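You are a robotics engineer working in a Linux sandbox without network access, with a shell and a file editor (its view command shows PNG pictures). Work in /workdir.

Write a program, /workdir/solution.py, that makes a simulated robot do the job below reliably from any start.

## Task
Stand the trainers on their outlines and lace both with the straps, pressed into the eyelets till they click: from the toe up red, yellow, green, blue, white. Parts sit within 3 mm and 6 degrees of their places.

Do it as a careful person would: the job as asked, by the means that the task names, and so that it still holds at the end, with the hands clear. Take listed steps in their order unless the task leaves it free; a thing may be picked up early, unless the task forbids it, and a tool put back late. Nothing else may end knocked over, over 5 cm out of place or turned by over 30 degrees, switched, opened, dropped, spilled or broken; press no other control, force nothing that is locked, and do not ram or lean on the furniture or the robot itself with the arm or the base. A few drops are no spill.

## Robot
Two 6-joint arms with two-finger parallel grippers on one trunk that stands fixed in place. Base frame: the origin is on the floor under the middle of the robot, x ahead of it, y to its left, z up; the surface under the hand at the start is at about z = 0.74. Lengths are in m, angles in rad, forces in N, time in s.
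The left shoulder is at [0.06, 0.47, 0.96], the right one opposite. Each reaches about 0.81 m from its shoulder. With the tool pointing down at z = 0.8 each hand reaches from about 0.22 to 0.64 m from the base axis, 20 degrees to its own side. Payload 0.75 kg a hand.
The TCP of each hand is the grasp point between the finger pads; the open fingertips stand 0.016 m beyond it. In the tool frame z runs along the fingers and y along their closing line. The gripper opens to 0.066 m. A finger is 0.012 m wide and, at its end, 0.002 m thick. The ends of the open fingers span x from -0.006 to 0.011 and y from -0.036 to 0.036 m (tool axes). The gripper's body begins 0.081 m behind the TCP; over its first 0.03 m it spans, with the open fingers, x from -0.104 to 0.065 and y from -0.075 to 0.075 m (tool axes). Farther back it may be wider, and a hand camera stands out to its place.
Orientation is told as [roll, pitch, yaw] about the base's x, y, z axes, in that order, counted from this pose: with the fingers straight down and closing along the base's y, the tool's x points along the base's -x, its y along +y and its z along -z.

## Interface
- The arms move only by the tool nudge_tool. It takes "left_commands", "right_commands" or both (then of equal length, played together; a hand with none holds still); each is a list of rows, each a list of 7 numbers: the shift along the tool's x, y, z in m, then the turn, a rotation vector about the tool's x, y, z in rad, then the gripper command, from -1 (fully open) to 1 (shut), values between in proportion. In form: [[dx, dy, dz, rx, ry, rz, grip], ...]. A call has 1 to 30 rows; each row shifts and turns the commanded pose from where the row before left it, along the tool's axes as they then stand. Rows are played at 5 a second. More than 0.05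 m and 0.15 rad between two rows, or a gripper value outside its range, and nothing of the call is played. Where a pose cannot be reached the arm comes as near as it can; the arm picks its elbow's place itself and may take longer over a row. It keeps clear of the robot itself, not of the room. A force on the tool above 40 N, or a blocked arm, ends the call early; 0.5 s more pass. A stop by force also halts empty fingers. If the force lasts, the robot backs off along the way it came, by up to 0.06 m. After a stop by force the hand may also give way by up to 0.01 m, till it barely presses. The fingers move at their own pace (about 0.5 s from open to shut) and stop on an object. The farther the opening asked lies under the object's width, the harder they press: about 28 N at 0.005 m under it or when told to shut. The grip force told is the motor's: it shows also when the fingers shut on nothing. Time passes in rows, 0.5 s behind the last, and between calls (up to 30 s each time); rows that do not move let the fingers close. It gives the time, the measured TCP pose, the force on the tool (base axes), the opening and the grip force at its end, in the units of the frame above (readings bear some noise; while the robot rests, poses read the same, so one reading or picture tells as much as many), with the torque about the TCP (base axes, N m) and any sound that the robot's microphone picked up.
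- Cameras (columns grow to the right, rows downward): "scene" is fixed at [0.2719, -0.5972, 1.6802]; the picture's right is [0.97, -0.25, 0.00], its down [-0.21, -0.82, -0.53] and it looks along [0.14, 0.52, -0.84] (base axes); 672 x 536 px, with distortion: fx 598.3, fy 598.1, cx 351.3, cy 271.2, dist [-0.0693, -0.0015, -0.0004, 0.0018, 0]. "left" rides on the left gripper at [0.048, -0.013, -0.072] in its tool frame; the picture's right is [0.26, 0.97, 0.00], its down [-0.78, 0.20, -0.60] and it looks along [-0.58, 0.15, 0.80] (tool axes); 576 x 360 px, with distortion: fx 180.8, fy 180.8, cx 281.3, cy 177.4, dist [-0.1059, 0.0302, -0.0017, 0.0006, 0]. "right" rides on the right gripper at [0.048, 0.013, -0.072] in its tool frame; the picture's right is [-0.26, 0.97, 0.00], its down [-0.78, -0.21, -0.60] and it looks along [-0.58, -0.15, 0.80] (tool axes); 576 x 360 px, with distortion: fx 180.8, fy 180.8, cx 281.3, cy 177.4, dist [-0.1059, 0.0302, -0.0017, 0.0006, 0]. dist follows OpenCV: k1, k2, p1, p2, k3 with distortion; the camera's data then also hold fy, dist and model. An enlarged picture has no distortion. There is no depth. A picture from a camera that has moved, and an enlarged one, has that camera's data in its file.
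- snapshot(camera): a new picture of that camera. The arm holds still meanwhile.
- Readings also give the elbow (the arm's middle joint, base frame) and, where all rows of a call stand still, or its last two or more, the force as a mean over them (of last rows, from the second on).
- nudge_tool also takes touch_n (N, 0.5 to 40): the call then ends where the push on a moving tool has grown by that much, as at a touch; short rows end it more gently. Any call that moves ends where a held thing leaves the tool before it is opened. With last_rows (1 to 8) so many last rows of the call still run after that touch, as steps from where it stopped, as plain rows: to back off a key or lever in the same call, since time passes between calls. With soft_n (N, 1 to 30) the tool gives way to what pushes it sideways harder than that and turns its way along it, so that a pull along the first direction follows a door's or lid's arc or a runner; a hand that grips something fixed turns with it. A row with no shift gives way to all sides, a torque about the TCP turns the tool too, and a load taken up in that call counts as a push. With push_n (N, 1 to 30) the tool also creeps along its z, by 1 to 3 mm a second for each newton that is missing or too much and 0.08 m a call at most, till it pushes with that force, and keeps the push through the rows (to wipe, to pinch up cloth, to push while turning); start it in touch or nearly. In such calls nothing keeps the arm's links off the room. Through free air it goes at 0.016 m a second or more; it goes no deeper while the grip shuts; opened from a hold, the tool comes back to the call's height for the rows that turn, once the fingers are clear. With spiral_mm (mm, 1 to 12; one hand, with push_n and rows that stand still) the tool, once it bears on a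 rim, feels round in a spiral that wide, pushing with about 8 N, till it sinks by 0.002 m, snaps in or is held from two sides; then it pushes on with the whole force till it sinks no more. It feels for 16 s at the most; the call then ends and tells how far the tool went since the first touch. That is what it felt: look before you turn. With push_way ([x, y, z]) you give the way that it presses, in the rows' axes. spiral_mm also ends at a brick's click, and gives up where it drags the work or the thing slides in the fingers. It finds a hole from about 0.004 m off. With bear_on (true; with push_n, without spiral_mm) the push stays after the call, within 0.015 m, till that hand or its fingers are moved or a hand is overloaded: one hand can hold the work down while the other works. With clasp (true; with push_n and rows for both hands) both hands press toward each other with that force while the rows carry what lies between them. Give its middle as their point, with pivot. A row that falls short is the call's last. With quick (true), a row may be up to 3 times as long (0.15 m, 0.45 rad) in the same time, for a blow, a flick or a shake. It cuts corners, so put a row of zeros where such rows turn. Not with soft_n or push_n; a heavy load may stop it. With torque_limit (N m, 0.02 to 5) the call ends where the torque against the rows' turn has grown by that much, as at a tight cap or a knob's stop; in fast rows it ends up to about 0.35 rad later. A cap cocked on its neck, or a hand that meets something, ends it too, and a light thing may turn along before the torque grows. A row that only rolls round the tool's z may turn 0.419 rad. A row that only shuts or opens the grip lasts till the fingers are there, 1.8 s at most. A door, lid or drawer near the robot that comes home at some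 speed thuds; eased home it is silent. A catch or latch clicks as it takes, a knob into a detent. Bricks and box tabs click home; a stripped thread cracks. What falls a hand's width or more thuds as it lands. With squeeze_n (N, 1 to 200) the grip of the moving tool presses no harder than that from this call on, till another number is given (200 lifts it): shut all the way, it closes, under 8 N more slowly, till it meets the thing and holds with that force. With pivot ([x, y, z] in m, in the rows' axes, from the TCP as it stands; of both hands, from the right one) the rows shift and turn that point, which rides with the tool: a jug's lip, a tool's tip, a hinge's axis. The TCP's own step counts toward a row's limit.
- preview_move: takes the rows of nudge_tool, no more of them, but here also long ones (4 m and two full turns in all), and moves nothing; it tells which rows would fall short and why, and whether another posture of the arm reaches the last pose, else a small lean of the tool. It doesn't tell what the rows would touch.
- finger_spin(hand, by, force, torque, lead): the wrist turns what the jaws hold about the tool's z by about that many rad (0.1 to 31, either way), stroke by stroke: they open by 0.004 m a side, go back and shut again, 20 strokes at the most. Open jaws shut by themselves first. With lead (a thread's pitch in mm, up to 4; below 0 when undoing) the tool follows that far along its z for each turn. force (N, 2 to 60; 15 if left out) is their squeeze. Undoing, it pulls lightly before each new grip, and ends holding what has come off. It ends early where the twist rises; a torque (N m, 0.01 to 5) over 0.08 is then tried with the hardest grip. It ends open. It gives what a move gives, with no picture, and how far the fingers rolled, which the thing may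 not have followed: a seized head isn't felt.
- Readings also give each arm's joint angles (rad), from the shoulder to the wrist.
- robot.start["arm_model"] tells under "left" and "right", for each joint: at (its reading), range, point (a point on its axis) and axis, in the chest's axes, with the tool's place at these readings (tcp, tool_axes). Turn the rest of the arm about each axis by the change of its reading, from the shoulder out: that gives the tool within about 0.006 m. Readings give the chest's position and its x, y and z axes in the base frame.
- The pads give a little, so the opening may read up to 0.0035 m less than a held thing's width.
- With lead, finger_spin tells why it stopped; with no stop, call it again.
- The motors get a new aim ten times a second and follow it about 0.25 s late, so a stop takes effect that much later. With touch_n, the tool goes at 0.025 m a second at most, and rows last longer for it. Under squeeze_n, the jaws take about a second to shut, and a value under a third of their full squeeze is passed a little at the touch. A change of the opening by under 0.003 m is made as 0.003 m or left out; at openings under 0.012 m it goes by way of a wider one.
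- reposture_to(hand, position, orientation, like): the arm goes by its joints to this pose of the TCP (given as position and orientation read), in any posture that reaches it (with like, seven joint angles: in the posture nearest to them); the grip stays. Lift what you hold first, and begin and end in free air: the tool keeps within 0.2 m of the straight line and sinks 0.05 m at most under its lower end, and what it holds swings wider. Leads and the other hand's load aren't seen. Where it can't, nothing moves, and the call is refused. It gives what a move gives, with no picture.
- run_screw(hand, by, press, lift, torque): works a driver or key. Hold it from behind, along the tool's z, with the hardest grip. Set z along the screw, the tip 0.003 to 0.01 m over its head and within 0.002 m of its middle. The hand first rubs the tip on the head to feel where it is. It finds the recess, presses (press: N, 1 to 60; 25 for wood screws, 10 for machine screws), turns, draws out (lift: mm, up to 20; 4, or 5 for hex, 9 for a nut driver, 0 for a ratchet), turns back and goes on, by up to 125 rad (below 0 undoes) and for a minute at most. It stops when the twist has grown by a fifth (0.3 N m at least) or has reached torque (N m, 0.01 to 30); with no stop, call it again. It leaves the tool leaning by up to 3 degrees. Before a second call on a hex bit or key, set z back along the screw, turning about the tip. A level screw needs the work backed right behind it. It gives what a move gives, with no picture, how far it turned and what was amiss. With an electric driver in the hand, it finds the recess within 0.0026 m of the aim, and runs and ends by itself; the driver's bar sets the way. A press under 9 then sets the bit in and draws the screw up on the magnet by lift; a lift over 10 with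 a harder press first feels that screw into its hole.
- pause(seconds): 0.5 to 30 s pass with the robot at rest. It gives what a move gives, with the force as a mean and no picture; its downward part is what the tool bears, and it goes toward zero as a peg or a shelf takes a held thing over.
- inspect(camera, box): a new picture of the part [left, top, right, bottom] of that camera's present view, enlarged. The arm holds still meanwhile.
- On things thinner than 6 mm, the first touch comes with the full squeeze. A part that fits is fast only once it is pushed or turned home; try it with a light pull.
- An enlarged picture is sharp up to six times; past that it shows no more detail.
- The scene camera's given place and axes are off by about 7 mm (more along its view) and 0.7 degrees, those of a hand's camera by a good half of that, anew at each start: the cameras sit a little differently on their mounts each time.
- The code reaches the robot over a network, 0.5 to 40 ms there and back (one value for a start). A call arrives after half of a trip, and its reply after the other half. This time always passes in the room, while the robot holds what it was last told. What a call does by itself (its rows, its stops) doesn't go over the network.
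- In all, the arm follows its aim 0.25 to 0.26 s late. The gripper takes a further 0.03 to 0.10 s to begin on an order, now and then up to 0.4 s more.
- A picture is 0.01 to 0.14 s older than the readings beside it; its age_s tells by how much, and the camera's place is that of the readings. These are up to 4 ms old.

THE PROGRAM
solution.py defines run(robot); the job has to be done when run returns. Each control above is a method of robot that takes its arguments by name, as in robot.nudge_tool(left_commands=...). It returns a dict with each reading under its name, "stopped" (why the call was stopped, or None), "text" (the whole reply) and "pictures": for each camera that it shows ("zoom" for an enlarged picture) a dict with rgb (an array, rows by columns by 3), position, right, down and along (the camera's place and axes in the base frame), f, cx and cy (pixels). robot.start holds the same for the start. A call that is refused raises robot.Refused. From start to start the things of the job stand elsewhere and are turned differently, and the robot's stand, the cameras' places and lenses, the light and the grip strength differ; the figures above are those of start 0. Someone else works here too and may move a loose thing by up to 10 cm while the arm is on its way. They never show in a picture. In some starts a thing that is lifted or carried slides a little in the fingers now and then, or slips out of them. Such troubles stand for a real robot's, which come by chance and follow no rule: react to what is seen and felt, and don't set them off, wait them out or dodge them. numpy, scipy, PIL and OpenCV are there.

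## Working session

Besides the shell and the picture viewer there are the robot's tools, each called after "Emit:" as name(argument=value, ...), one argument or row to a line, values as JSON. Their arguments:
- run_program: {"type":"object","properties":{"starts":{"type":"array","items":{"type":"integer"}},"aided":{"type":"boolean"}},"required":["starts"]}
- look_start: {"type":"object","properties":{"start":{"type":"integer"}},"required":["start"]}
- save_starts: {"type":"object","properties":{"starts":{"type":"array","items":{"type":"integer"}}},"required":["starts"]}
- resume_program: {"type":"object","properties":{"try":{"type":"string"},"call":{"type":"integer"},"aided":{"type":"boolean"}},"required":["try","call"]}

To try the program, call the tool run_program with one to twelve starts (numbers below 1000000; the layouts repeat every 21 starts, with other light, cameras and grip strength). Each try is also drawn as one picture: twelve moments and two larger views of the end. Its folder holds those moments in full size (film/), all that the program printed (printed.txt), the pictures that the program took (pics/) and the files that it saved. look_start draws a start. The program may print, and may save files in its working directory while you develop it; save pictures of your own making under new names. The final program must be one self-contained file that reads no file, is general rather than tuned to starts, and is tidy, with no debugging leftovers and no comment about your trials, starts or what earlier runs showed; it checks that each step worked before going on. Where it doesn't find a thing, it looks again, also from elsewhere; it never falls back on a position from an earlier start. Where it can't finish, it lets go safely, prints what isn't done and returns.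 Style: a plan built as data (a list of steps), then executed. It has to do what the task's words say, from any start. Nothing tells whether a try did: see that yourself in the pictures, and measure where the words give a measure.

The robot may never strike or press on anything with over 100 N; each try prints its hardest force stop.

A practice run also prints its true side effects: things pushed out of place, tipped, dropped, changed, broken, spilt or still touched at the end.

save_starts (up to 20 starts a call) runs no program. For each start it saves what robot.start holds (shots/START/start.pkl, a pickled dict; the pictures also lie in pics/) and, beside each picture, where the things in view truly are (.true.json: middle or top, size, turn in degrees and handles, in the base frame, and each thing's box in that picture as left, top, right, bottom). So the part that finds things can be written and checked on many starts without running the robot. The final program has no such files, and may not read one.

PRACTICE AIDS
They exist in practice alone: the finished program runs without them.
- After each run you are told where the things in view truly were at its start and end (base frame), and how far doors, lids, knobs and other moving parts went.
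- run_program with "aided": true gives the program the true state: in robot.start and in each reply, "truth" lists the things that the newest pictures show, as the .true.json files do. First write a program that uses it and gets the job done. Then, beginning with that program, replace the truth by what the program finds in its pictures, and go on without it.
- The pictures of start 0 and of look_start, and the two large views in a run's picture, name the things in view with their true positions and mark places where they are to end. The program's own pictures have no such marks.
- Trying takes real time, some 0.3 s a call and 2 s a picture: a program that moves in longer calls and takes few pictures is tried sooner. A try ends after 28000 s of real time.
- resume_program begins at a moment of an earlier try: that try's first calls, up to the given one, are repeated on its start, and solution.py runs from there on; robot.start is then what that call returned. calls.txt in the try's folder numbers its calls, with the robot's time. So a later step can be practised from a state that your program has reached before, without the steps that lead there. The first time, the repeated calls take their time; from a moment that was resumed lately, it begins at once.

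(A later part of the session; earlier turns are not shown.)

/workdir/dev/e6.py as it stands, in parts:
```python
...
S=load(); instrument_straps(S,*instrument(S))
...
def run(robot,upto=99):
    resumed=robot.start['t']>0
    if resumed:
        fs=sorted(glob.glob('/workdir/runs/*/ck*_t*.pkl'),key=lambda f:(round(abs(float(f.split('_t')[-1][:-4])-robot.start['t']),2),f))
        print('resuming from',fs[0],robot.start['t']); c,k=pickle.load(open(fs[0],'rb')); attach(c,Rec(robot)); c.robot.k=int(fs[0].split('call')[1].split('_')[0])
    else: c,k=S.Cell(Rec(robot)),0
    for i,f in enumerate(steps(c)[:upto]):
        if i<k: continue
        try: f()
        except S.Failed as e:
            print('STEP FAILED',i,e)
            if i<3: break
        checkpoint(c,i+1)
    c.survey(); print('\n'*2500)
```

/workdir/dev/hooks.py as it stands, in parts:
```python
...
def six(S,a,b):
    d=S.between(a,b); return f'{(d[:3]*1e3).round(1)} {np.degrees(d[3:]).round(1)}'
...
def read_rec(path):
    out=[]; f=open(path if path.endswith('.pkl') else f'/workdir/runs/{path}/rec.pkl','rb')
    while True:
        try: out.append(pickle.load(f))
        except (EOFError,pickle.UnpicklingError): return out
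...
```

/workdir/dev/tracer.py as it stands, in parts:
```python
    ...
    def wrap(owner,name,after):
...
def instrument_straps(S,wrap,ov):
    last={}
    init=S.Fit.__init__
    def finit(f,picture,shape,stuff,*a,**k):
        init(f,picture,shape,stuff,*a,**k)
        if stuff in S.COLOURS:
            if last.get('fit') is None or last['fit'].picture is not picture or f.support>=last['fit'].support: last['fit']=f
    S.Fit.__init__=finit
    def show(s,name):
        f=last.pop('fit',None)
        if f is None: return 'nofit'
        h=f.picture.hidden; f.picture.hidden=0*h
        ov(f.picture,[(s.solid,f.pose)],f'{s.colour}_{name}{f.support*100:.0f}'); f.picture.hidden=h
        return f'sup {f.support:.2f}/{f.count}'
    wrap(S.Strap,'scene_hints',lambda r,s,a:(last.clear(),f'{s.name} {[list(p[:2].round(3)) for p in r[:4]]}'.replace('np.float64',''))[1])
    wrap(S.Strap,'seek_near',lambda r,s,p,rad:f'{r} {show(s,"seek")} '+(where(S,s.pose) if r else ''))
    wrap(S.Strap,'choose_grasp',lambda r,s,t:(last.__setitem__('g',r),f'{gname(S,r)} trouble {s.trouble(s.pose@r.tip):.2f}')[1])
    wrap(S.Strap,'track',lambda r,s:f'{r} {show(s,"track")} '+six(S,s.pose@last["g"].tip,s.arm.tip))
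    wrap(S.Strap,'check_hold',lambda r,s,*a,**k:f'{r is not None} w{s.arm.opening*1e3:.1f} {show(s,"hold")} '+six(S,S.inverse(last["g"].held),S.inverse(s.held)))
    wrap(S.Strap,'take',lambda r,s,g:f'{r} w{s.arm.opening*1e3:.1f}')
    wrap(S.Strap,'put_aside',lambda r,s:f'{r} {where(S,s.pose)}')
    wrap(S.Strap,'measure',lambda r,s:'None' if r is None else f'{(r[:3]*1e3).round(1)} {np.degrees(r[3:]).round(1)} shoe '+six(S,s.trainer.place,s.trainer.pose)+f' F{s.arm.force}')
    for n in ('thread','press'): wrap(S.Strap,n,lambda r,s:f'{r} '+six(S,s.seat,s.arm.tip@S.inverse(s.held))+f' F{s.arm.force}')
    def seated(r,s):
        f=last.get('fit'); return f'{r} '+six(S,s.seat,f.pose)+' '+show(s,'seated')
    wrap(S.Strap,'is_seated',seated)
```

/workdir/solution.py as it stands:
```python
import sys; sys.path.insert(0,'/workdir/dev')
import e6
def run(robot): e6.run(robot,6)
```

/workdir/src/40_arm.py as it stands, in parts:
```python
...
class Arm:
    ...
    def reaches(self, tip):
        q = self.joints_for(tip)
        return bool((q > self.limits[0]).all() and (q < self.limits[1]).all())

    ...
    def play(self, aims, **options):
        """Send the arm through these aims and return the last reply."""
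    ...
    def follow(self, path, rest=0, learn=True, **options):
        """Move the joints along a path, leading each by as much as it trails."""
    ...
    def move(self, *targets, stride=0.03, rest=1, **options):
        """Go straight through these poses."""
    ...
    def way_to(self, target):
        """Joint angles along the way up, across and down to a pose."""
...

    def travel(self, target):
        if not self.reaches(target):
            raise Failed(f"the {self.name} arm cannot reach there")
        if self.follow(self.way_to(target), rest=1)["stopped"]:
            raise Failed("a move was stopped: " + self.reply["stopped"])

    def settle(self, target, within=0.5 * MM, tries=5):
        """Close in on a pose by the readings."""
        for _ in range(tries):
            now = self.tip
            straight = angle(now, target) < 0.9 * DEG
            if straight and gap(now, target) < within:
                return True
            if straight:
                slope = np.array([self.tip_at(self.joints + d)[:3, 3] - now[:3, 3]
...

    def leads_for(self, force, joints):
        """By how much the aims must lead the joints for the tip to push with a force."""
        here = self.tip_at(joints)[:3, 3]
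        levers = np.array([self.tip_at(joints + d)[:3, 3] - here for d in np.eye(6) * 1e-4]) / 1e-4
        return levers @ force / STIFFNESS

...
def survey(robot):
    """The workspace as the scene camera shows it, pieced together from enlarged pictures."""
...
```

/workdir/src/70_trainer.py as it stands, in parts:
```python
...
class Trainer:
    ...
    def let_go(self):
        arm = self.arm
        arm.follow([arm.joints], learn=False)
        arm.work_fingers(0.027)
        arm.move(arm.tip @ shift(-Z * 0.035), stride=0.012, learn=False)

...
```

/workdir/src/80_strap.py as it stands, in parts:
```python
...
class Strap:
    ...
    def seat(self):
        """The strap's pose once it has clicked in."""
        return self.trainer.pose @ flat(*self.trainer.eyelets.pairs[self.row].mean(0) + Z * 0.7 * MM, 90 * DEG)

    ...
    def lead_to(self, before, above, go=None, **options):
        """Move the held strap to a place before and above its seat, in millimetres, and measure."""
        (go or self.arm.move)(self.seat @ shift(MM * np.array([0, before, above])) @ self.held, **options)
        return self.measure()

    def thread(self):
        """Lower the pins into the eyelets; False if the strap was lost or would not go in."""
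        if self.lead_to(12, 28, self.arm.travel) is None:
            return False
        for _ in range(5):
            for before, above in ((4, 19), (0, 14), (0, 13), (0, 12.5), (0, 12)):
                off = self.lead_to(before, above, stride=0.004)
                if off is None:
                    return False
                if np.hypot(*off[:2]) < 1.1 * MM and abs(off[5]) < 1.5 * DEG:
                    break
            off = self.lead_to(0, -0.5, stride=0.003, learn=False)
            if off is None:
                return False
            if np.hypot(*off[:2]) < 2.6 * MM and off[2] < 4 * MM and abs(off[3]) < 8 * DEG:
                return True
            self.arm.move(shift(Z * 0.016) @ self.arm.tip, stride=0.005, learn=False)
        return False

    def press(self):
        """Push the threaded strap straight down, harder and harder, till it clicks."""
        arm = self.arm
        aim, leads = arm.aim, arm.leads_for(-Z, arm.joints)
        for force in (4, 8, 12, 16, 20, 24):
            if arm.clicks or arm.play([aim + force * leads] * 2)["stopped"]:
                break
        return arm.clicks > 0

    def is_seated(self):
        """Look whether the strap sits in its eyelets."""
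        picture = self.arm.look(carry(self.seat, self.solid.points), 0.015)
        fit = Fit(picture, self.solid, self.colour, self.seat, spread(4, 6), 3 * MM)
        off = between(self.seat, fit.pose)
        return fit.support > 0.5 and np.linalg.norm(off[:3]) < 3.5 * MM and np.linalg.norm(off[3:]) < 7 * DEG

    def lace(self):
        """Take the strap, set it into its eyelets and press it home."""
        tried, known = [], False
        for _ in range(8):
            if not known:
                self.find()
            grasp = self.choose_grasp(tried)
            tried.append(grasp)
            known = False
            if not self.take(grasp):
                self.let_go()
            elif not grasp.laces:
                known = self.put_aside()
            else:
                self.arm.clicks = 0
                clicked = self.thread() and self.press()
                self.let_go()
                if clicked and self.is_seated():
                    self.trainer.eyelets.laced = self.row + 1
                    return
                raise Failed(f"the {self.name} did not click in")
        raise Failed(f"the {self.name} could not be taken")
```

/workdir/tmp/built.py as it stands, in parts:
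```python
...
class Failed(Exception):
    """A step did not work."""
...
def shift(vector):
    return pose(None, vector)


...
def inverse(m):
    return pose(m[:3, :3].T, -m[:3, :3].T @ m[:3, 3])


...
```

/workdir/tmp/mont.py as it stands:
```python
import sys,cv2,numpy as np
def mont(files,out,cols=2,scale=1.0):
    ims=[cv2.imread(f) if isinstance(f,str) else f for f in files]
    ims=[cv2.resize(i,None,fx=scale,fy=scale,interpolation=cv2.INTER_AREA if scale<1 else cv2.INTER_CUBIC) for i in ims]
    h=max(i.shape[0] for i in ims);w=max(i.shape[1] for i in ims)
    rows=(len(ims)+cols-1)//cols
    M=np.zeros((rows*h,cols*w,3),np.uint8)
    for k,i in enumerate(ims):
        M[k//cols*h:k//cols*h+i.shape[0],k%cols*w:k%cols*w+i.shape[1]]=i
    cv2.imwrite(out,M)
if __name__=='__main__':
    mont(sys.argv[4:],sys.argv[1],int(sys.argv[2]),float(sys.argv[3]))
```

```bash
cd /workdir/runs; grep -v '^$' 018_start1/printed.txt | sed -n '/checkpoint 2/,$p' | cut -c1-170
```

```text
== checkpoint 2 call 66 t 69.8
86s find [ -0.9 139.9 -12.7] [-0.1  0.1 -4.7]
86s learn_offsets [-0.  -0.2 -0.2 -3.7  2.6  1.6] [0.5429 0.0265 0.7526] -0.3 n=4
94s take True w0.0171 32.7N [-0.6  0.1 -0.1] [-0.6 -0.1 -0.2]
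95s carry_to True z7 [ -5.4  -0.5 -12. ] [-0.5  0.9 -0.7] grip [-1.1  0.4 -0.6] [-1.4  0.1 -0.2]
97s carry_to True z52 [-0.6  1.7 -0.9] [0.1 0.3 0.1] grip [-1.1  0.5 -0.6] [-1.5 -0.1 -0.3]
100s carry_to True z52 [-3.2 -2.1 -3.5] [-1.2  1.2 -1.3] grip [-1.2  0.5 -0.9] [-3.3 -1.1 -0.5]
101s carry_to True z44 [-0.9  0.4  0.2] [0.2 0.3 0. ] grip [-1.2  0.5 -0.9] [-3.3 -1.2 -0.5]
104s carry_to True z-6 [2.1 0.4 3.3] [-0.5 -0.4 -0.2] grip [-1.2  0.6 -1.1] [-4.2 -1.2 -0.5]
109s find [ 0.2  0.  -1.6] [-0.3 -0.2 -0.5]
== checkpoint 3 call 102 t 115.0
== checkpoint 4 call 112 t 118.7
114s scene_hints red strap of the left trainer [[(0.39), (-0.364)]]
123s seek_near True sup 0.98/152 [ 0.393 -0.365  0.744] yaw70 up[ 0.94 -0.34  0.01]
123s choose_grasp L-ends slant66 lean0 flip1 askew0 trouble 0.40
126s track True sup 0.88/234 [ -2.3   3.1 -48. ] [-0.5 -1.  -0.4]
128s track True sup 0.92/249 [  0.5   0.4 -23.9] [ 0.1 -0.1 -0.3]
129s track True sup 0.94/255 [  0.2   0.3 -14. ] [ 0.   0.  -0.2]
133s check_hold True w14.7 sup 0.94/275 [-0.1 -0.9 -0.4] [ 0.9 -0.2 -0.3]
133s take True w14.7
139s check_hold True w14.7 sup 0.83/170 [-0.1 -1.1 -0.4] [ 0.7 -0.1 -0.2]
139s measure [-2.6  8.5 27.3] [ 0.1  0.8 -0. ] shoe [ 1.1 -1.9 -2.5] [-0.  -0.3 -0. ] F[3.1 1.5 5.1]
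140s check_hold True w14.7 sup 0.83/197 [-0.1 -1.  -0.3] [ 0.8 -0.2 -0. ]
140s measure [-0.9  2.3 19.2] [-0.   0.6  0.5] shoe [ 1.4 -1.6 -2.8] [ 0.  -0.4 -0. ] F[ -9.9 -11.9   4.4]
142s check_hold True w14.7 sup 0.80/207 [-0.1 -0.6 -0.4] [ 1.  -0.2  0.4]
142s measure [-1.1 -0.8 14. ] [0.1 0.4 0.9] shoe [ 1.2 -2.  -2.5] [-0.1 -0.3 -0.2] F[ -9.7 -10.4   5.3]
143s check_hold True w14.7 sup 0.80/213 [-0.1 -0.3 -0.3] [ 0.8 -0.2  1.1]
143s measure [-0.7 -1.9 11.9] [0.1 0.2 0.7] shoe [ 1.4 -1.9 -2.7] [-0.1 -0.4 -0.1] F[ -7.6 -12.9   3.3]
144s check_hold True w14.7 sup 0.81/215 [-0.2 -0.2 -0.3] [ 0.7 -0.2  1.5]
144s measure [ 0.5 -1.8 11.9] [-0.2  0.1  0.5] shoe [ 1.3 -1.7 -2.8] [ 0.  -0.4 -0. ] F[ -4.  -10.    4.2]
146s check_hold True w14.7 sup 0.76/206 [-0.2 -0.1 -0.3] [ 0.7 -0.2  1.9]
146s measure [ 0.6 -1.7 12. ] [-0.4  0.1  1. ] shoe [ 1.3 -1.8 -2.9] [-0.  -0.3 -0.1] F[-3.8 -8.7  3.6]
148s check_hold True w14.7 sup 0.79/231 [-0.2  0.2 -0.3] [ 1.9 -0.5  2.7]
148s measure [ 1.4 -1.5  8.8] [ 0.2 -0.8  1.2] shoe [ 1.8 -1.1 -3. ] [-0.  -0.3 -0.7] F[-12.  -15.1  11.1]
150s check_hold True w14.7 sup 0.88/198 [-0.2 -0.4 -0.3] [ 0.6 -0.3  1.8]
150s measure [ 1.2  1.4 20. ] [-1.3  0.  -1.2] shoe [ 1.8 -1.1 -2.8] [ 0.  -0.4 -0.5] F[ -5.8 -10.9   5.6]
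152s check_hold True w14.7 sup 0.82/220 [-0.2 -0.3 -0.3] [ 1.3 -0.4  1.7]
152s measure [-1.4 -0.3 13.3] [0.5 0.6 0.2] shoe [ 1.5 -1.1 -2.9] [-0.1 -0.3 -0.7] F[ 5.9  8.  -2.3]
153s check_hold True w14.7 sup 0.80/208 [-0.1 -0.3 -0.3] [ 1.  -0.3  1.2]
153s measure [ 1.  -1.4 13.7] [-0.5 -0.2 -0.7] shoe [ 1.9 -1.2 -2.8] [-0.  -0.4 -0.6] F[ -7.4 -11.5   5. ]
154s check_hold True w14.7 sup 0.84/238 [-0.1 -0.3 -0.3] [ 1.3 -0.4  1.2]
154s measure [-0.3 -0.4 10.7] [0.5 0.1 0. ] shoe [ 1.7 -1.2 -3.3] [-0.1 -0.3 -0.7] F[ 8.9 14.7 -8.5]
156s check_hold True w14.7 sup 0.67/201 [-0.1 -0.1 -0.3] [ 0.8 -0.2  1.6]
156s measure [ 0.4 -1.3  3.5] [-0.7  0.2  0.5] shoe [ 1.8 -0.4 -3.1] [-0.1 -0.3 -0.9] F[-6.3 -8.6  8.4]
156s thread True [-0.1 -0.5  3.6] [-0.8  0.3  0.5] F[-6.3 -8.6  8.4]
158s note right snap  F [-6.3 -4.8 17.8]
158s press True [-1.1 -0.6  2.1] [-0.9  0.1  0.4] F[-6.3 -4.8 17.8]
161s is_seated True [-0.6 -0.1  2.2] [-5.9 -0.1 -0. ] sup 0.68/168
== checkpoint 5 call 156 t 162.4
168s scene_hints red strap of the right trainer [[(0.339), (0.256)], [(0.344), (0.216)]]
171s seek_near True sup 0.96/153 [0.342 0.26  0.744] yaw-57 up[-0.84 -0.55  0.  ]
171s choose_grasp L-ends slant54 lean0 flip-1 askew0 trouble 0.07
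176s track True sup 0.96/240 [ -1.2  -7.8 -45.3] [ 0.  -0.1 -0.2]
177s track True sup 0.97/225 [ -1.6  -2.2 -24.4] [-0.  -0.1 -0.3]
178s track True sup 0.98/182 [ -0.4  -1.4 -14.1] [-0.2 -0.6 -0.2]
182s check_hold True w14.7 sup 0.99/87 [-0.1 -1.2 -2.7] [-1.4 -0.1 -0.3]
182s take True w14.7
191s check_hold True w14.7 sup 0.98/65 [-0.1 -0.2 -1.2] [ 1.7 -1.1 -1.3]
191s measure [ 1.4 10.3 29. ] [ 3.3 -0.9 -1. ] shoe [-1.2  0.7 -3.8] [-0.2 -0.3 -0.3] F[ 1.6 -3.4  5.2]
193s check_hold True w14.7 sup 0.93/65 [-0.1 -0.  -0.8] [ 1.7 -0.7 -1.4]
193s measure [ 2.2  3.3 18.3] [-0.1  0.1 -0.1] shoe [-1.4  1.1 -3.9] [-0.  -0.3 -0.2] F[-3.9  7.4  3.5]
194s check_hold True w14.7 sup 0.97/63 [-0.1  0.  -0.4] [ 1.3 -0.5 -1.3]
194s measure [ 0.7  0.3 14.4] [-0.6  0.1 -0.2] shoe [-1.5  1.5 -3.9] [ 0.  -0.4 -0.1] F[-10.6  16.7   4.4]
196s check_hold True w14.7 sup 0.93/55 [-0.2 -0.  -0.2] [ 0.5 -0.2 -1.3]
196s measure [-0.7 -0.4  4.6] [-1.2  0.4 -0.7] shoe [-0.9  0.9 -4. ] [-0.1 -0.3  0.2] F[-12.1  16.3   6.1]
199s check_hold True w14.7 sup 0.98/62 [-0.2  0.1 -0.1] [ 0.4  0.2 -1.3]
199s measure [ 1.1  4.5 15.2] [ 0.   0.4 -0.3] shoe [-0.7  0.3 -3.5] [-0.  -0.4  0.4] F[ 10.9 -18.1  -9.2]
200s check_hold True w14.7 sup 0.98/64 [-0.2  0.2  0.1] [ 0.5  0.4 -1.4]
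200s measure [-0.9  0.3 14.9] [ 0.   0.6 -0.1] shoe [-0.7  0.7 -3.9] [ 0.  -0.4  0.5] F[-10.6  19.7   3.8]
203s check_hold True w14.7 sup 0.95/56 [-0.   0.3  0.4] [ 0.3  0.5 -1.4]
203s measure [-1.  -0.1  5. ] [-0.8  0.5 -0.5] shoe [ 0.1 -0.4 -4.1] [-0.  -0.4  0.9] F[-6.8 10.   7.8]
206s check_hold True w14.7 sup 0.97/66 [0.  0.4 0.5] [ 0.5  0.8 -1.4]
206s measure [ 0.4  4.2 19.2] [-0.1  0.3 -0.2] shoe [ 0.6 -0.5 -3.7] [ 0.  -0.5  0.9] F[ 13.1 -20.1  -7.6]
207s check_hold True w14.7 sup 0.97/64 [-0.   0.5  0.7] [ 0.3  1.  -1.4]
207s measure [-0.5 -0.8 14.9] [-0.4 -0.1 -0.1] shoe [ 0.7 -0.1 -3.7] [ 0.1 -0.4  1. ] F[-11.8  19.6   3.7]
209s note left snap  F [-11.   16.4   7.8]
209s check_hold True w14.7 sup 0.96/54 [-0.3  0.8  0.6] [ 1.9  1.2 -1.6]
209s measure [-0.2 -0.1  4.2] [ 1.1  0.4 -0.2] shoe [ 0.8 -0.  -4.1] [ 0.1 -0.4  1. ] F[-11.   16.4   7.8]
212s check_hold True w14.7 sup 0.97/58 [-0.7  0.9  0.1] [ 3.4  2.1 -1.8]
212s measure [-0.   0.2  4.5] [ 0.6  1.  -0.3] shoe [-4.5  1.7  3.4] [-0.   0.8  1.3] F[ 19.2 -22.8 -13.1]
213s check_hold True w14.9 sup 1.00/53 [-0.7  1.3  0.1] [ 5.1  2.3 -2.1]
213s measure [-0.1  0.2  4.3] [ 0.   1.  -0.3] shoe [-6.7  1.6  3.3] [0.5 2.  1.1] F[-8.4 16.1  6.3]
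216s check_hold True w14.7 sup 0.98/57 [-0.7  2.1 -0.1] [ 8.7  2.8 -1.8]
216s measure [-0.5  1.   6.3] [2.6 1.  0.2] shoe [-13.2   1.2  14.2] [0.6 3.  1. ] F[-1.5  5.4 -4.6]
218s check_hold True w14.7 sup 0.96/51 [-0.7  2.9  0. ] [11.8  3.1 -2. ]
218s measure [-0.3  0.2  3.8] [-2.7  1.2 -0.1] shoe [-24.    1.7  18.7] [1.3 9.2 0.9] F[ 14.4 -22.7 -11.9]
219s check_hold True w14.9 sup 1.00/49 [-0.8  2.4  0. ] [10.6  2.9 -2.9]
219s measure [-0.4  0.3  3.7] [-1.   0.4 -0. ] shoe [-25.    3.5  17.3] [1.7 8.7 0. ] F[-11.8  19.6   1.9]
219s thread True [-1.  -0.2  3.7] [-0.9  0.5 -0. ] F[-11.8  19.6   1.9]
219s press True [-1.  -0.2  3.7] [-0.9  0.5 -0. ] F[-11.8  19.6   1.9]
222s is_seated False [ 1.1  0.4 -0. ] [ 0.5 -3.6 -1.5] sup 0.06/8
STEP FAILED 5 the red strap of the right trainer did not click in
== checkpoint 6 call 209 t 223.4
```

```bash
cd /workdir/runs; grep -v '^$' 018_start0/printed.txt | sed -n '/checkpoint 2/,/checkpoint 3/p' | cut -c1-190; grep -n 'stopped' 018_start0/calls.txt | cut -c1-300; ls 018_start0/o*.jpg | tail -75 | sed 's/.*\///' | tr '\n' ' '
```

```text
== checkpoint 2 call 56 t 60.5
76s find [ 30.7 136.5 -13.4] [-0.2 -0.  -3.5]
76s learn_offsets [-0.  -0.3  0.3 -1.6  0.6  0.5] [0.5523 0.0327 0.7527] -0.2 n=4
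85s take True w0.0175 27.8N [0.7 0.7 0.3] [ 0.  -0.1 -0.2]
87s carry_to True z7 [ -2.4  -0.  -10.3] [-0.1  0.6 -0.2] grip [0.6 0.5 0.1] [ 0.   0.2 -0.1]
89s carry_to True z52 [-3.   1.  -3.2] [0.1 0.4 0.2] grip [0.5 0.5 0.1] [-0.   0.1 -0.1]
91s carry_to True z52 [-0.1  3.5 -7.7] [ 0.6  0.5 -0. ] grip [0.6 0.5 0.1] [-0.1  0.  -0.2]
92s carry_to True z44 [ 0.3  2.  -3.2] [ 0.2  0.3 -0. ] grip [0.5 0.5 0.1] [-0.1 -0.  -0.2]
94s note left  stopped in row 2 (left hand): the force on the tool passed its limit at 40 N (the readings F [-6.6  6.4 -2.8]
94s carry_to True z38 [-0.1 -0.2  2.2] [-0.   0.1  0. ] grip [0.5 0.5 0.1] [-0.1 -0.1 -0.2]
97s carry_to True z-6 [4.3 0.2 7.9] [-0.2 -1.7  0.7] grip [0.6 0.4 0.2] [-0.2  0.9  0.3]
101s find [ 1.9 -0.2 -1.9] [-0.1 -0.2  0.8]
== checkpoint 3 call 96 t 107.8
o042_097s_eye79_209.jpg o043_101s_eye100_280.jpg o044_101s_eye47_131.jpg o045_101s_eye62_173.jpg o046_101s_eye99_277.jpg o047_scene.jpg o048_117s_red_seek98.jpg o049_122s_red_track82.jpg o050_123s_red_track81.jpg o051_124s_red_track80.jpg o052_126s_red_track77.jpg o053_130s_red_hold97.jpg o054_134s_red_hold75.jpg o055_134s_eye91_128.jpg o056_135s_red_hold62.jpg o057_135s_eye91_135.jpg o058_138s_red_hold71.jpg o059_138s_eye93_91.jpg o060_140s_red_hold66.jpg o061_140s_eye89_82.jpg o062_142s_red_hold65.jpg o063_142s_eye84_81.jpg o064_143s_red_hold70.jpg o065_143s_eye88_85.jpg o066_145s_red_hold69.jpg o067_145s_eye92_86.jpg o068_148s_red_hold72.jpg o069_148s_eye91_135.jpg o070_150s_red_hold77.jpg o071_150s_eye84_96.jpg o072_152s_red_hold77.jpg o073_152s_eye83_71.jpg o074_157s_red_seated76.jpg o075_166s_red_seek98.jpg o076_171s_red_track99.jpg o077_172s_red_track97.jpg o078_173s_red_track97.jpg o079_178s_red_hold97.jpg o080_184s_red_hold98.jpg o081_200s_red_track95.jpg o082_201s_red_track95.jpg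 o083_202s_red_track96.jpg o084_206s_red_hold94.jpg o085_215s_red_hold78.jpg o086_215s_eye85_143.jpg o087_217s_red_hold77.jpg o088_217s_eye82_107.jpg o089_218s_red_hold81.jpg o090_218s_eye85_120.jpg o091_219s_red_hold83.jpg o092_219s_eye83_112.jpg o093_221s_red_hold83.jpg o094_221s_eye80_98.jpg o095_223s_red_hold78.jpg o096_223s_eye85_69.jpg o097_226s_red_hold81.jpg o098_226s_eye84_119.jpg o099_227s_red_hold82.jpg o100_227s_eye87_115.jpg o101_228s_red_hold79.jpg o102_228s_eye83_115.jpg o103_229s_red_hold84.jpg o104_229s_eye83_116.jpg o105_230s_red_hold83.jpg o106_230s_eye83_115.jpg o107_233s_red_hold76.jpg o108_233s_eye83_79.jpg o109_236s_red_hold83.jpg o110_236s_eye85_145.jpg o111_237s_red_hold84.jpg o112_237s_eye83_121.jpg o113_239s_red_hold75.jpg o114_239s_eye85_78.jpg o115_244s_red_seated76.jpg o116_scene.jpg 
```

View /workdir/runs/018_start0/film.png

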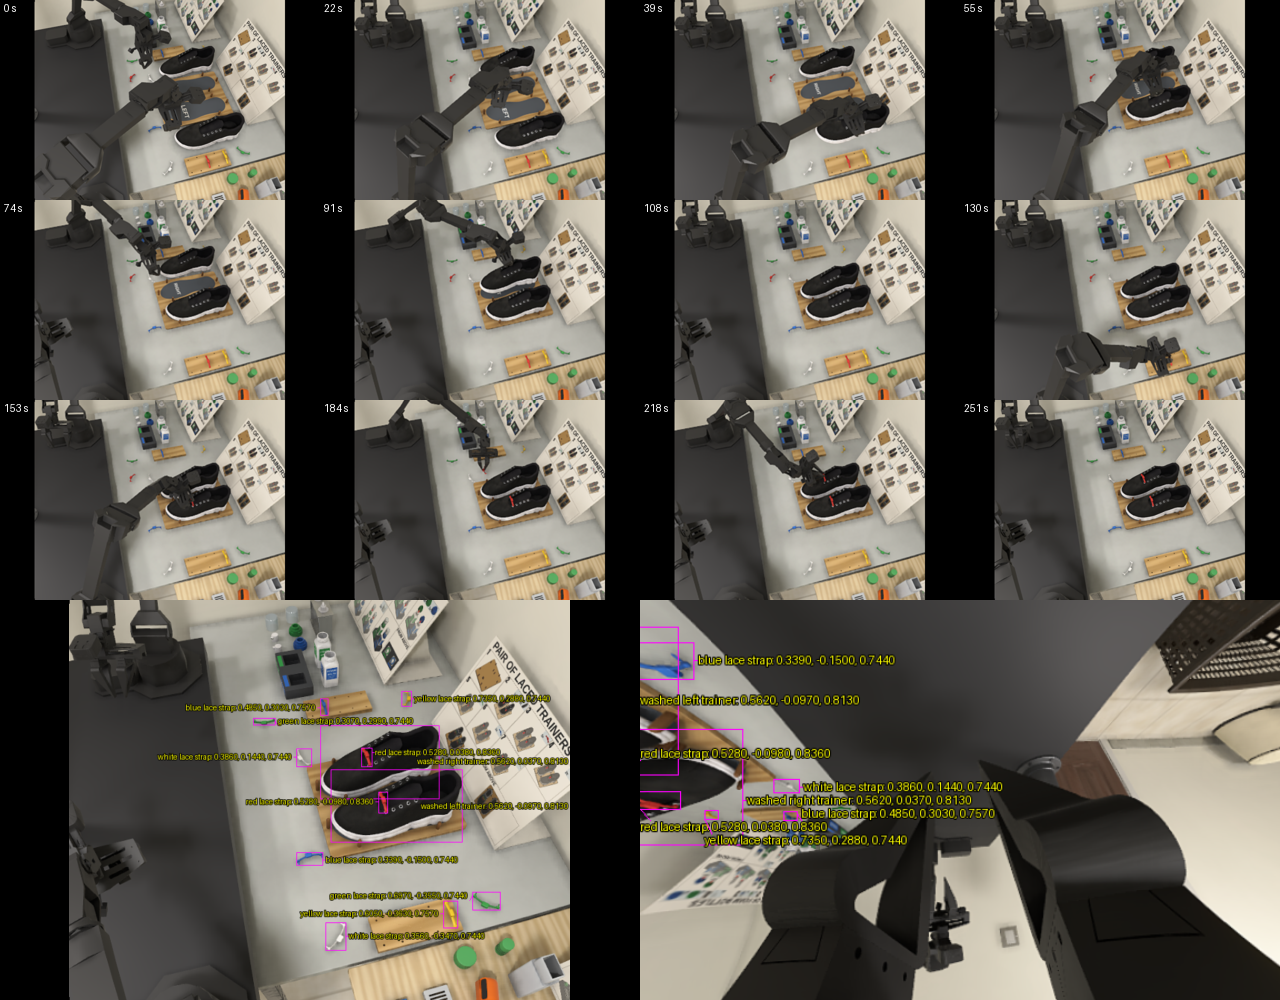

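```bash
cd /workdir/runs; python - <<'EOF'
import sys; sys.path.insert(0,'/workdir/dev')
from hooks import *
R=read_rec('018_start0')
for i,(n,k,r) in enumerate(R):
    if r.get('stopped'):
        print(i,r['stopped']); print(np.array(k['left_commands']).round(4)); print(R[i-2][2]['left_contact_force'],R[i-2][2]['left_position'],r['left_position'])
print([ (r['t'],r['heard']) for n,k,r in R if r.get('heard')])
EOF
cd 018_start0; python ../../tmp/mont.py ../../tmp/a.png 3 0.75 o053* o058* o072* o074* o084* o085* o113* o114* o115*
```

```text
85 stopped in row 2 (left hand): the force on the tool passed its limit at 40 N (the readings are from after the stop); the commanded pose is now the measured one
[[ 0.0023 -0.0013  0.002   0.0039 -0.0042 -0.0003  1.    ]
 [ 0.      0.      0.      0.      0.      0.      1.    ]]
[11.3, -11.1, -9.0] [0.5658, 0.0654, 0.9056] [0.5649, 0.0636, 0.9049]
[(153.4, 'snap'), (240.3, 'snap')]
```

View /workdir/tmp/a.png

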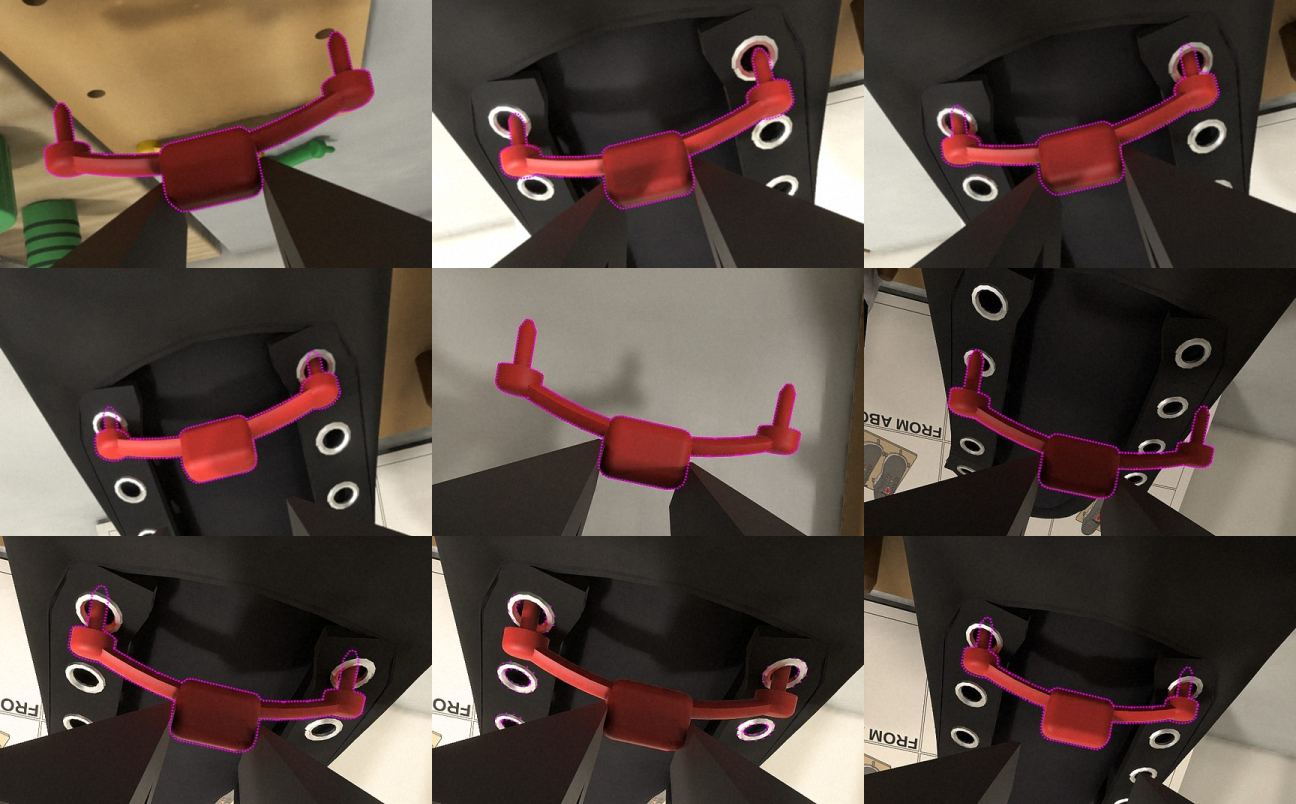

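```bash
cd /workdir; python - <<'EOF'
import re
p='src/80_strap.py'; s=open(p).read()
s=s.replace("+ Z * 0.7 * MM, 90 * DEG)","+ Z * 2.9 * MM, 90 * DEG)")
a=s.index("    def thread(self):"); b=s.index("    def is_seated(self):")
s=s[:a]+'''    def press(self):
        """Push the threaded strap straight down, harder and harder, till it clicks."""
        arm = self.arm
        aim, leads = arm.aim, arm.leads_for(-Z, arm.joints)
        for force in (4, 8, 12, 16, 20):
            if arm.clicks or arm.play([aim + force * leads] * 2)["stopped"]:
                break

    def thread(self):
        """Lower the pins into the eyelets and press; False if the strap was lost or did not click."""
        arm = self.arm
        arm.clicks = 0
        if self.lead_to(12, 26, arm.travel) is None:
            return False
        for _ in range(6):
            for before, above in ((4, 17), (0, 12), (0, 11), (0, 10.5), (0, 10)):
                off = self.lead_to(before, above, stride=0.004)
                if off is None:
                    return False
                if np.hypot(*off[:2]) < 1.3 * MM and abs(off[5]) < 1.5 * DEG:
                    break
            off = self.lead_to(0, -1.5, stride=0.003, learn=False)
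            if off is not None and np.hypot(*off[:2]) < 2.6 * MM and off[2] < 4 * MM and abs(off[3]) < 8 * DEG:
                self.press()
            arm.relax()
            if arm.clicks or off is None:
                break
            arm.move(shift(Z * 0.016) @ arm.tip, stride=0.005, learn=False)
        return arm.clicks > 0

'''+s[b:]
s=s.replace('''                self.arm.clicks = 0
                clicked = self.thread() and self.press()
''','''                clicked = self.thread()
''')
s=s.replace("        arm.follow([arm.joints], learn=False)\n","        arm.relax()\n")
open(p,'w').write(s)
p='src/70_trainer.py'; s=open(p).read()
s=s.replace("        arm.follow([arm.joints], learn=False)\n","        arm.relax()\n")
open(p,'w').write(s)
p='src/40_arm.py'; s=open(p).read()
a=s.index("    def travel(self, target):"); b=s.index("    def leads_for(")
s=s[:a]+'''    def travel(self, target):
        """Go up, across and down to a pose; the joints' friction alone may stop a move once."""
        if not self.reaches(target):
            raise Failed(f"the {self.name} arm cannot reach there")
        for _ in range(2):
            if not self.follow(self.way_to(target), rest=1)["stopped"]:
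                return
        raise Failed("a move was stopped: " + self.reply["stopped"])

    def relax(self):
        """Stay where the hand is without pressing."""
        self.follow([self.joints], learn=False)

'''+s[b:]
open(p,'w').write(s)
p='dev/tracer.py'; s=open(p).read()
s=s.replace("""wrap(S.Strap,'check_hold',lambda r,s,*a,**k:f'{r is not None} w{s.arm.opening*1e3:.1f} {show(s,"hold")} '+six(S,S.inverse(last["g"].held),S.inverse(s.held)))""",
"""def hold(r,s,*a,**k):
        last['h']=f'{r is not None} w{s.arm.opening*1e3:.1f} {show(s,"hold")} '+six(S,S.inverse(last["g"].held),S.inverse(s.held))
        if 'also' not in k: return last['h']
    wrap(S.Strap,'check_hold',hold)""")
s=s.replace("""+f' F{s.arm.force}')
    for n""","""+' hold '+last['h'])
    for n""")
open(p,'w').write(s)
p='dev/e6.py'; s=open(p).read()
s=s.replace("    c.survey(); print('\\n'*2500)","    c.survey(); import resource; u=resource.getrusage(0); print('RSS MB',u.ru_maxrss//1024,'cpu',u.ru_utime); print('\\n'*2500)")
open(p,'w').write(s)
EOF
sed -i 's/e6.run(robot,6)/e6.run(robot)/' solution.py; python -c "
import sys; sys.path.insert(0,'/workdir/dev')
import e6"
```

```text
(no output)
```

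Emit:
run_program(
  starts=[0,1,2,3],
)

```text
start 0: the program ran to its end; ended at 810 s after 661 calls; force stops 3, the hardest at 40 N; side effects: none; picture: runs/019_start0/film.png
truly, at the start (base frame, m): washed left trainer middle [0.566, -0.241, 0.801], turned 89.0 degrees; washed right trainer middle [0.59, 0.174, 0.801], turned 87.0 degrees; red lace strap middle [0.525, -0.363, 0.757], turned -90.0 degrees; yellow lace strap middle [0.605, -0.363, 0.757], turned -90.0 degrees; green lace strap middle [0.697, -0.355, 0.744], turned -44.0 degrees; blue lace strap middle [0.339, -0.15, 0.744], turned -175.0 degrees; white lace strap middle [0.356, -0.347, 0.744], turned 43.0 degrees; red lace strap middle [0.286, 0.176, 0.744], turned -124.0 degrees; green lace strap middle [0.307, 0.299, 0.744], turned -9.0 degrees; blue lace strap middle [0.485, 0.303, 0.757], turned -90.0 degrees; white lace strap middle [0.386, 0.144, 0.744], turned -74.0 degrees; tongue of the washed left trainer middle [0.568, -0.243, 0.828], turned to -0.0 degrees (shut 0.0, open 50.0); tongue of the washed right trainer middle [0.592, 0.175, 0.828], turned to -0.0 degrees (shut 0.0, open 50.0); pleated air filter middle [0.435, -0.53, 0.75], turned -90.0 degrees; cartridge cap middle [0.6, -0.457, 0.753], turned -90.0 degrees; filter grille middle [0.518, -0.53, 0.747], turned -90.0 degrees
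truly, at the end (base frame, m): washed left trainer middle [0.562, -0.095, 0.813], turned 90.0 degrees; washed right trainer middle [0.56, 0.036, 0.813], turned 90.0 degrees; red lace strap middle [0.528, -0.097, 0.836], turned -92.0 degrees; yellow lace strap middle [0.544, -0.097, 0.845], turned -91.0 degrees; green lace strap middle [0.56, -0.098, 0.854], turned 90.0 degrees; blue lace strap middle [0.585, -0.093, 0.867], turned 87.0 degrees; white lace strap middle [0.592, -0.089, 0.871], turned 87.0 degrees; red lace strap middle [0.514, 0.037, 0.829], turned 90.0 degrees; yellow lace strap middle [0.735, 0.288, 0.744], turned 64.0 degrees; green lace strap middle [0.558, 0.038, 0.854], turned 90.0 degrees; blue lace strap middle [0.574, 0.038, 0.863], turned 90.0 degrees; white lace strap middle [0.59, 0.038, 0.87], turned 90.0 degrees
truly, parts that move: tongue of the washed left trainer turns from 0 (shut) to 50 (open) degrees: -0 at the start, -0 to -0 on the way, -0 at the end; tongue of the washed right trainer turns from 0 (shut) to 50 (open) degrees: -0 at the start, -0 to -0 on the way, -0 at the end

start 1: the program crashed; ended at 315 s after 274 calls; force stops 3, the hardest at 40 N; side effects: none; picture: runs/019_start1/film.png
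truly, at the start (base frame, m): washed left trainer middle [0.539, -0.234, 0.801], turned 87.0 degrees; washed right trainer middle [0.557, 0.178, 0.801], turned 85.0 degrees; red lace strap middle [0.387, -0.376, 0.744], turned 69.0 degrees; yellow lace strap middle [0.7, -0.358, 0.744], turned -69.0 degrees; green lace strap middle [0.445, -0.363, 0.757], turned -90.0 degrees; blue lace strap middle [0.315, -0.248, 0.744], turned -134.0 degrees; white lace strap middle [0.355, -0.094, 0.744], turned 69.0 degrees; red lace strap middle [0.35, 0.267, 0.744], turned -56.0 degrees; yellow lace strap middle [0.332, 0.149, 0.744], turned -149.0 degrees; green lace strap middle [0.509, 0.356, 0.744], turned -2.0 degrees; blue lace strap middle [0.631, 0.4, 0.744], turned 39.0 degrees; white lace strap middle [0.663, 0.298, 0.744], turned -22.0 degrees; tongue of the washed left trainer middle [0.54, -0.236, 0.828], turned to -0.0 degrees (shut 0.0, open 50.0); tongue of the washed right trainer middle [0.559, 0.179, 0.828], turned to -0.0 degrees (shut 0.0, open 50.0); pleated air filter middle [0.435, -0.53, 0.75], turned -90.0 degrees; cartridge cap middle [0.6, -0.457, 0.753], turned -90.0 degrees
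truly, at the end (base frame, m): washed left trainer middle [0.561, -0.096, 0.813], turned 90.0 degrees; washed right trainer middle [0.56, 0.04, 0.813], turned 90.0 degrees; red lace strap middle [0.527, -0.097, 0.836], turned 89.0 degrees; yellow lace strap middle [0.543, -0.097, 0.845], turned 89.0 degrees; green lace strap middle [0.445, -0.363, 0.757], turned -90.0 degrees; blue lace strap middle [0.315, -0.248, 0.744], turned -134.0 degrees; white lace strap middle [0.355, -0.094, 0.744], turned 69.0 degrees; red lace strap middle [0.35, 0.267, 0.744], turned -56.0 degrees; yellow lace strap middle [0.332, 0.149, 0.744], turned -149.0 degrees; green lace strap middle [0.509, 0.356, 0.744], turned -2.0 degrees; blue lace strap middle [0.631, 0.4, 0.744], turned 39.0 degrees; white lace strap middle [0.663, 0.298, 0.744], turned -22.0 degrees
truly, parts that move: tongue of the washed left trainer turns from 0 (shut) to 50 (open) degrees: -0 at the start, -0 to -0 on the way, -0 at the end; tongue of the washed right trainer turns from 0 (shut) to 50 (open) degrees: -0 at the start, -0 to -0 on the way, -0 at the end
note right snap  F [-4.3 -4.9 14.4]
286s press None [-0.2  0.8  0. ] [1.4 0.2 2.4] F[-4.3 -4.9 14.4]
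286s thread True [ 0.   0.9 -0.1] [1.4 0.3 2.5] F[-5.9 -7.   0.2]
290s is_seated False [ 0.4 -0.1  0.2] [-7.2  0.1 -0.7] sup 0.62/158
STEP FAILED 6 the yellow strap of the left trainer did not click in
== checkpoint 7 call 250 t 290.7
296s scene_hints yellow strap of the right trainer [[(0.318), (0.123)], [(0.768), (0.018)]]
298s seek_near False nofit 
299s scene_hints yellow strap of the right trainer [[(0.319), (0.137)], [(0.768), (0.018)]]
306s seek_near False nofit 
310s seek_near False nofit 
Traceback (most recent call last):
  File "solution.py", line 3, in run
    def run(robot): e6.run(robot)
                    ~~~~~~^^^^^^^
  File "/workdir/dev/e6.py", line 30, in run
    try: f()
         ~^^
  File "/workdir/dev/e6.py", line 19, in lace
    c.park([a for a in c.arms.values() if a is not t.arm]); S.Strap(t,colour).lace()
                                                            ~~~~~~~~~~~~~~~~~~~~~~^^
  File "/workdir/tmp/built.py", line 1426, in lace
    self.find()
    ~~~~~~~~~^^
  File "/workdir/tmp/built.py", line 1255, in find
    if self.seek_near(carry(self.trainer.place, [x, self.arm.side * y, 0]), (0.13,)):
       ~~~~~~~~~~~~~~^^^^^^^^^^^^^^^^^^^^^^^^^^^^^^^^^^^^^^^^^^^^^^^^^^^^^^^^^^^^^^^
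  File "/workdir/dev/tracer.py", line 8, in g
    try: r=f(*a,**k)
           ~^^^^^^^^
  File "/workdir/tmp/built.py", line 1232, in seek_near
    for _, guesses in spot_straps(picture, self.colour, place, radius + 0.04)[:4]:
                      ~~~~~~~~~~~^^^^^^^^^^^^^^^^^^^^^^^^^^^^^^^^^^^^^^^^^^^^
  File "/workdir/tmp/built.py", line 889, in spot_straps
    ridges = cv2.morphologyEx(picture.layer(colour), cv2.MORPH_TOPHAT, square(0.022 * scale))
                                                                       ~~~~~~^^^^^^^^^^^^^^^
  File "/workdir/tmp/built.py", line 873, in square
    return np.ones((int(size) | 1,) * 2, np.uint8)
           ~~~~~~~^^^^^^^^^^^^^^^^^^^^^^^^^^^^^^^^
ValueError: negative dimensions are not allowed

start 2: the program ran to its end; ended at 672 s after 509 calls; force stops 0; side effects: none; picture: runs/019_start2/film.png
truly, at the start (base frame, m): washed left trainer middle [0.563, -0.229, 0.801], turned 88.0 degrees; washed right trainer middle [0.571, 0.183, 0.801], turned 86.0 degrees; red lace strap middle [0.525, -0.363, 0.757], turned -90.0 degrees; yellow lace strap middle [0.305, -0.323, 0.744], turned 94.0 degrees; green lace strap middle [0.332, -0.224, 0.744], turned 4.0 degrees; blue lace strap middle [0.409, -0.352, 0.744], turned -72.0 degrees; white lace strap middle [0.33, -0.103, 0.744], turned -147.0 degrees; red lace strap middle [0.675, 0.315, 0.744], turned -158.0 degrees; yellow lace strap middle [0.355, 0.176, 0.744], turned 80.0 degrees; green lace strap middle [0.3, 0.144, 0.744], turned 111.0 degrees; blue lace strap middle [0.621, 0.392, 0.744], turned 143.0 degrees; white lace strap middle [0.274, 0.024, 0.744], turned -78.0 degrees; tongue of the washed left trainer middle [0.564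, -0.231, 0.828], turned to -0.0 degrees (shut 0.0, open 50.0); tongue of the washed right trainer middle [0.573, 0.184, 0.828], turned to -0.0 degrees (shut 0.0, open 50.0); pleated air filter middle [0.435, -0.53, 0.75], turned -90.0 degrees; cartridge cap middle [0.6, -0.457, 0.753], turned -90.0 degrees
truly, at the end (base frame, m): washed left trainer middle [0.558, -0.099, 0.813], turned 90.0 degrees; washed right trainer middle [0.56, 0.036, 0.813], turned 90.0 degrees; red lace strap middle [0.524, -0.1, 0.837], turned -90.0 degrees; yellow lace strap middle [0.54, -0.1, 0.845], turned 90.0 degrees; green lace strap middle [0.556, -0.101, 0.854], turned 89.0 degrees; blue lace strap middle [0.572, -0.101, 0.863], turned 90.0 degrees; white lace strap middle [0.588, -0.101, 0.87], turned 90.0 degrees; red lace strap middle [0.526, 0.037, 0.836], turned 91.0 degrees; yellow lace strap middle [0.542, 0.038, 0.845], turned 91.0 degrees; green lace strap middle [0.558, 0.038, 0.854], turned 90.0 degrees; blue lace strap middle [0.574, 0.038, 0.863], turned 90.0 degrees; white lace strap middle [0.59, 0.038, 0.87], turned 92.0 degrees
truly, parts that move: tongue of the washed left trainer turns from 0 (shut) to 50 (open) degrees: -0 at the start, -0 to -0 on the way, -0 at the end; tongue of the washed right trainer turns from 0 (shut) to 50 (open) degrees: -0 at the start, -0 to -0 on the way, -0 at the end

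start 3: the program ran to its end; ended at 783 s after 623 calls; force stops 4, the hardest at 40 N; side effects: none; picture: runs/019_start3/film.png
truly, at the start (base frame, m): washed left trainer middle [0.524, -0.239, 0.801], turned 90.0 degrees; washed right trainer middle [0.557, 0.175, 0.801], turned 89.0 degrees; red lace strap middle [0.525, -0.363, 0.757], turned -90.0 degrees; yellow lace strap middle [0.605, -0.363, 0.757], turned -90.0 degrees; green lace strap middle [0.445, -0.363, 0.757], turned -90.0 degrees; blue lace strap middle [0.754, -0.291, 0.744], turned -87.0 degrees; white lace strap middle [0.354, -0.347, 0.744], turned 105.0 degrees; red lace strap middle [0.669, 0.289, 0.744], turned 88.0 degrees; yellow lace strap middle [0.394, 0.285, 0.744], turned 110.0 degrees; green lace strap middle [0.605, 0.303, 0.757], turned -90.0 degrees; blue lace strap middle [0.323, 0.226, 0.744], turned -124.0 degrees; white lace strap middle [0.632, 0.399, 0.744], turned 156.0 degrees; tongue of the washed left trainer middle [0.525, -0.241, 0.828], turned to -0.0 degrees (shut 0.0, open 50.0); tongue of the washed right trainer middle [0.559, 0.176, 0.828], turned to -0.0 degrees (shut 0.0, open 50.0); cartridge cap middle [0.6, -0.457, 0.753], turned -90.0 degrees; pleated air filter middle [0.435, -0.53, 0.75], turned -90.0 degrees
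truly, at the end (base frame, m): washed left trainer middle [0.559, -0.099, 0.813], turned 90.0 degrees; washed right trainer middle [0.559, 0.038, 0.813], turned 91.0 degrees; red lace strap middle [0.525, -0.1, 0.836], turned -91.0 degrees; yellow lace strap middle [0.541, -0.101, 0.845], turned -91.0 degrees; green lace strap middle [0.557, -0.101, 0.854], turned 89.0 degrees; blue lace strap middle [0.573, -0.101, 0.863], turned 90.0 degrees; white lace strap middle [0.589, -0.101, 0.87], turned 90.0 degrees; red lace strap middle [0.525, 0.039, 0.836], turned 92.0 degrees; yellow lace strap middle [0.541, 0.04, 0.845], turned 92.0 degrees; green lace strap middle [0.557, 0.04, 0.854], turned -88.0 degrees; blue lace strap middle [0.573, 0.04, 0.863], turned 92.0 degrees; white lace strap middle [0.589, 0.04, 0.872], turned 91.0 degrees
truly, parts that move: tongue of the washed left trainer turns from 0 (shut) to 50 (open) degrees: -0 at the start, -0 to -0 on the way, -0 at the end; tongue of the washed right trainer turns from 0 (shut) to 50 (open) degrees: -0 at the start, -0 to -0 on the way, -0 at the end
```

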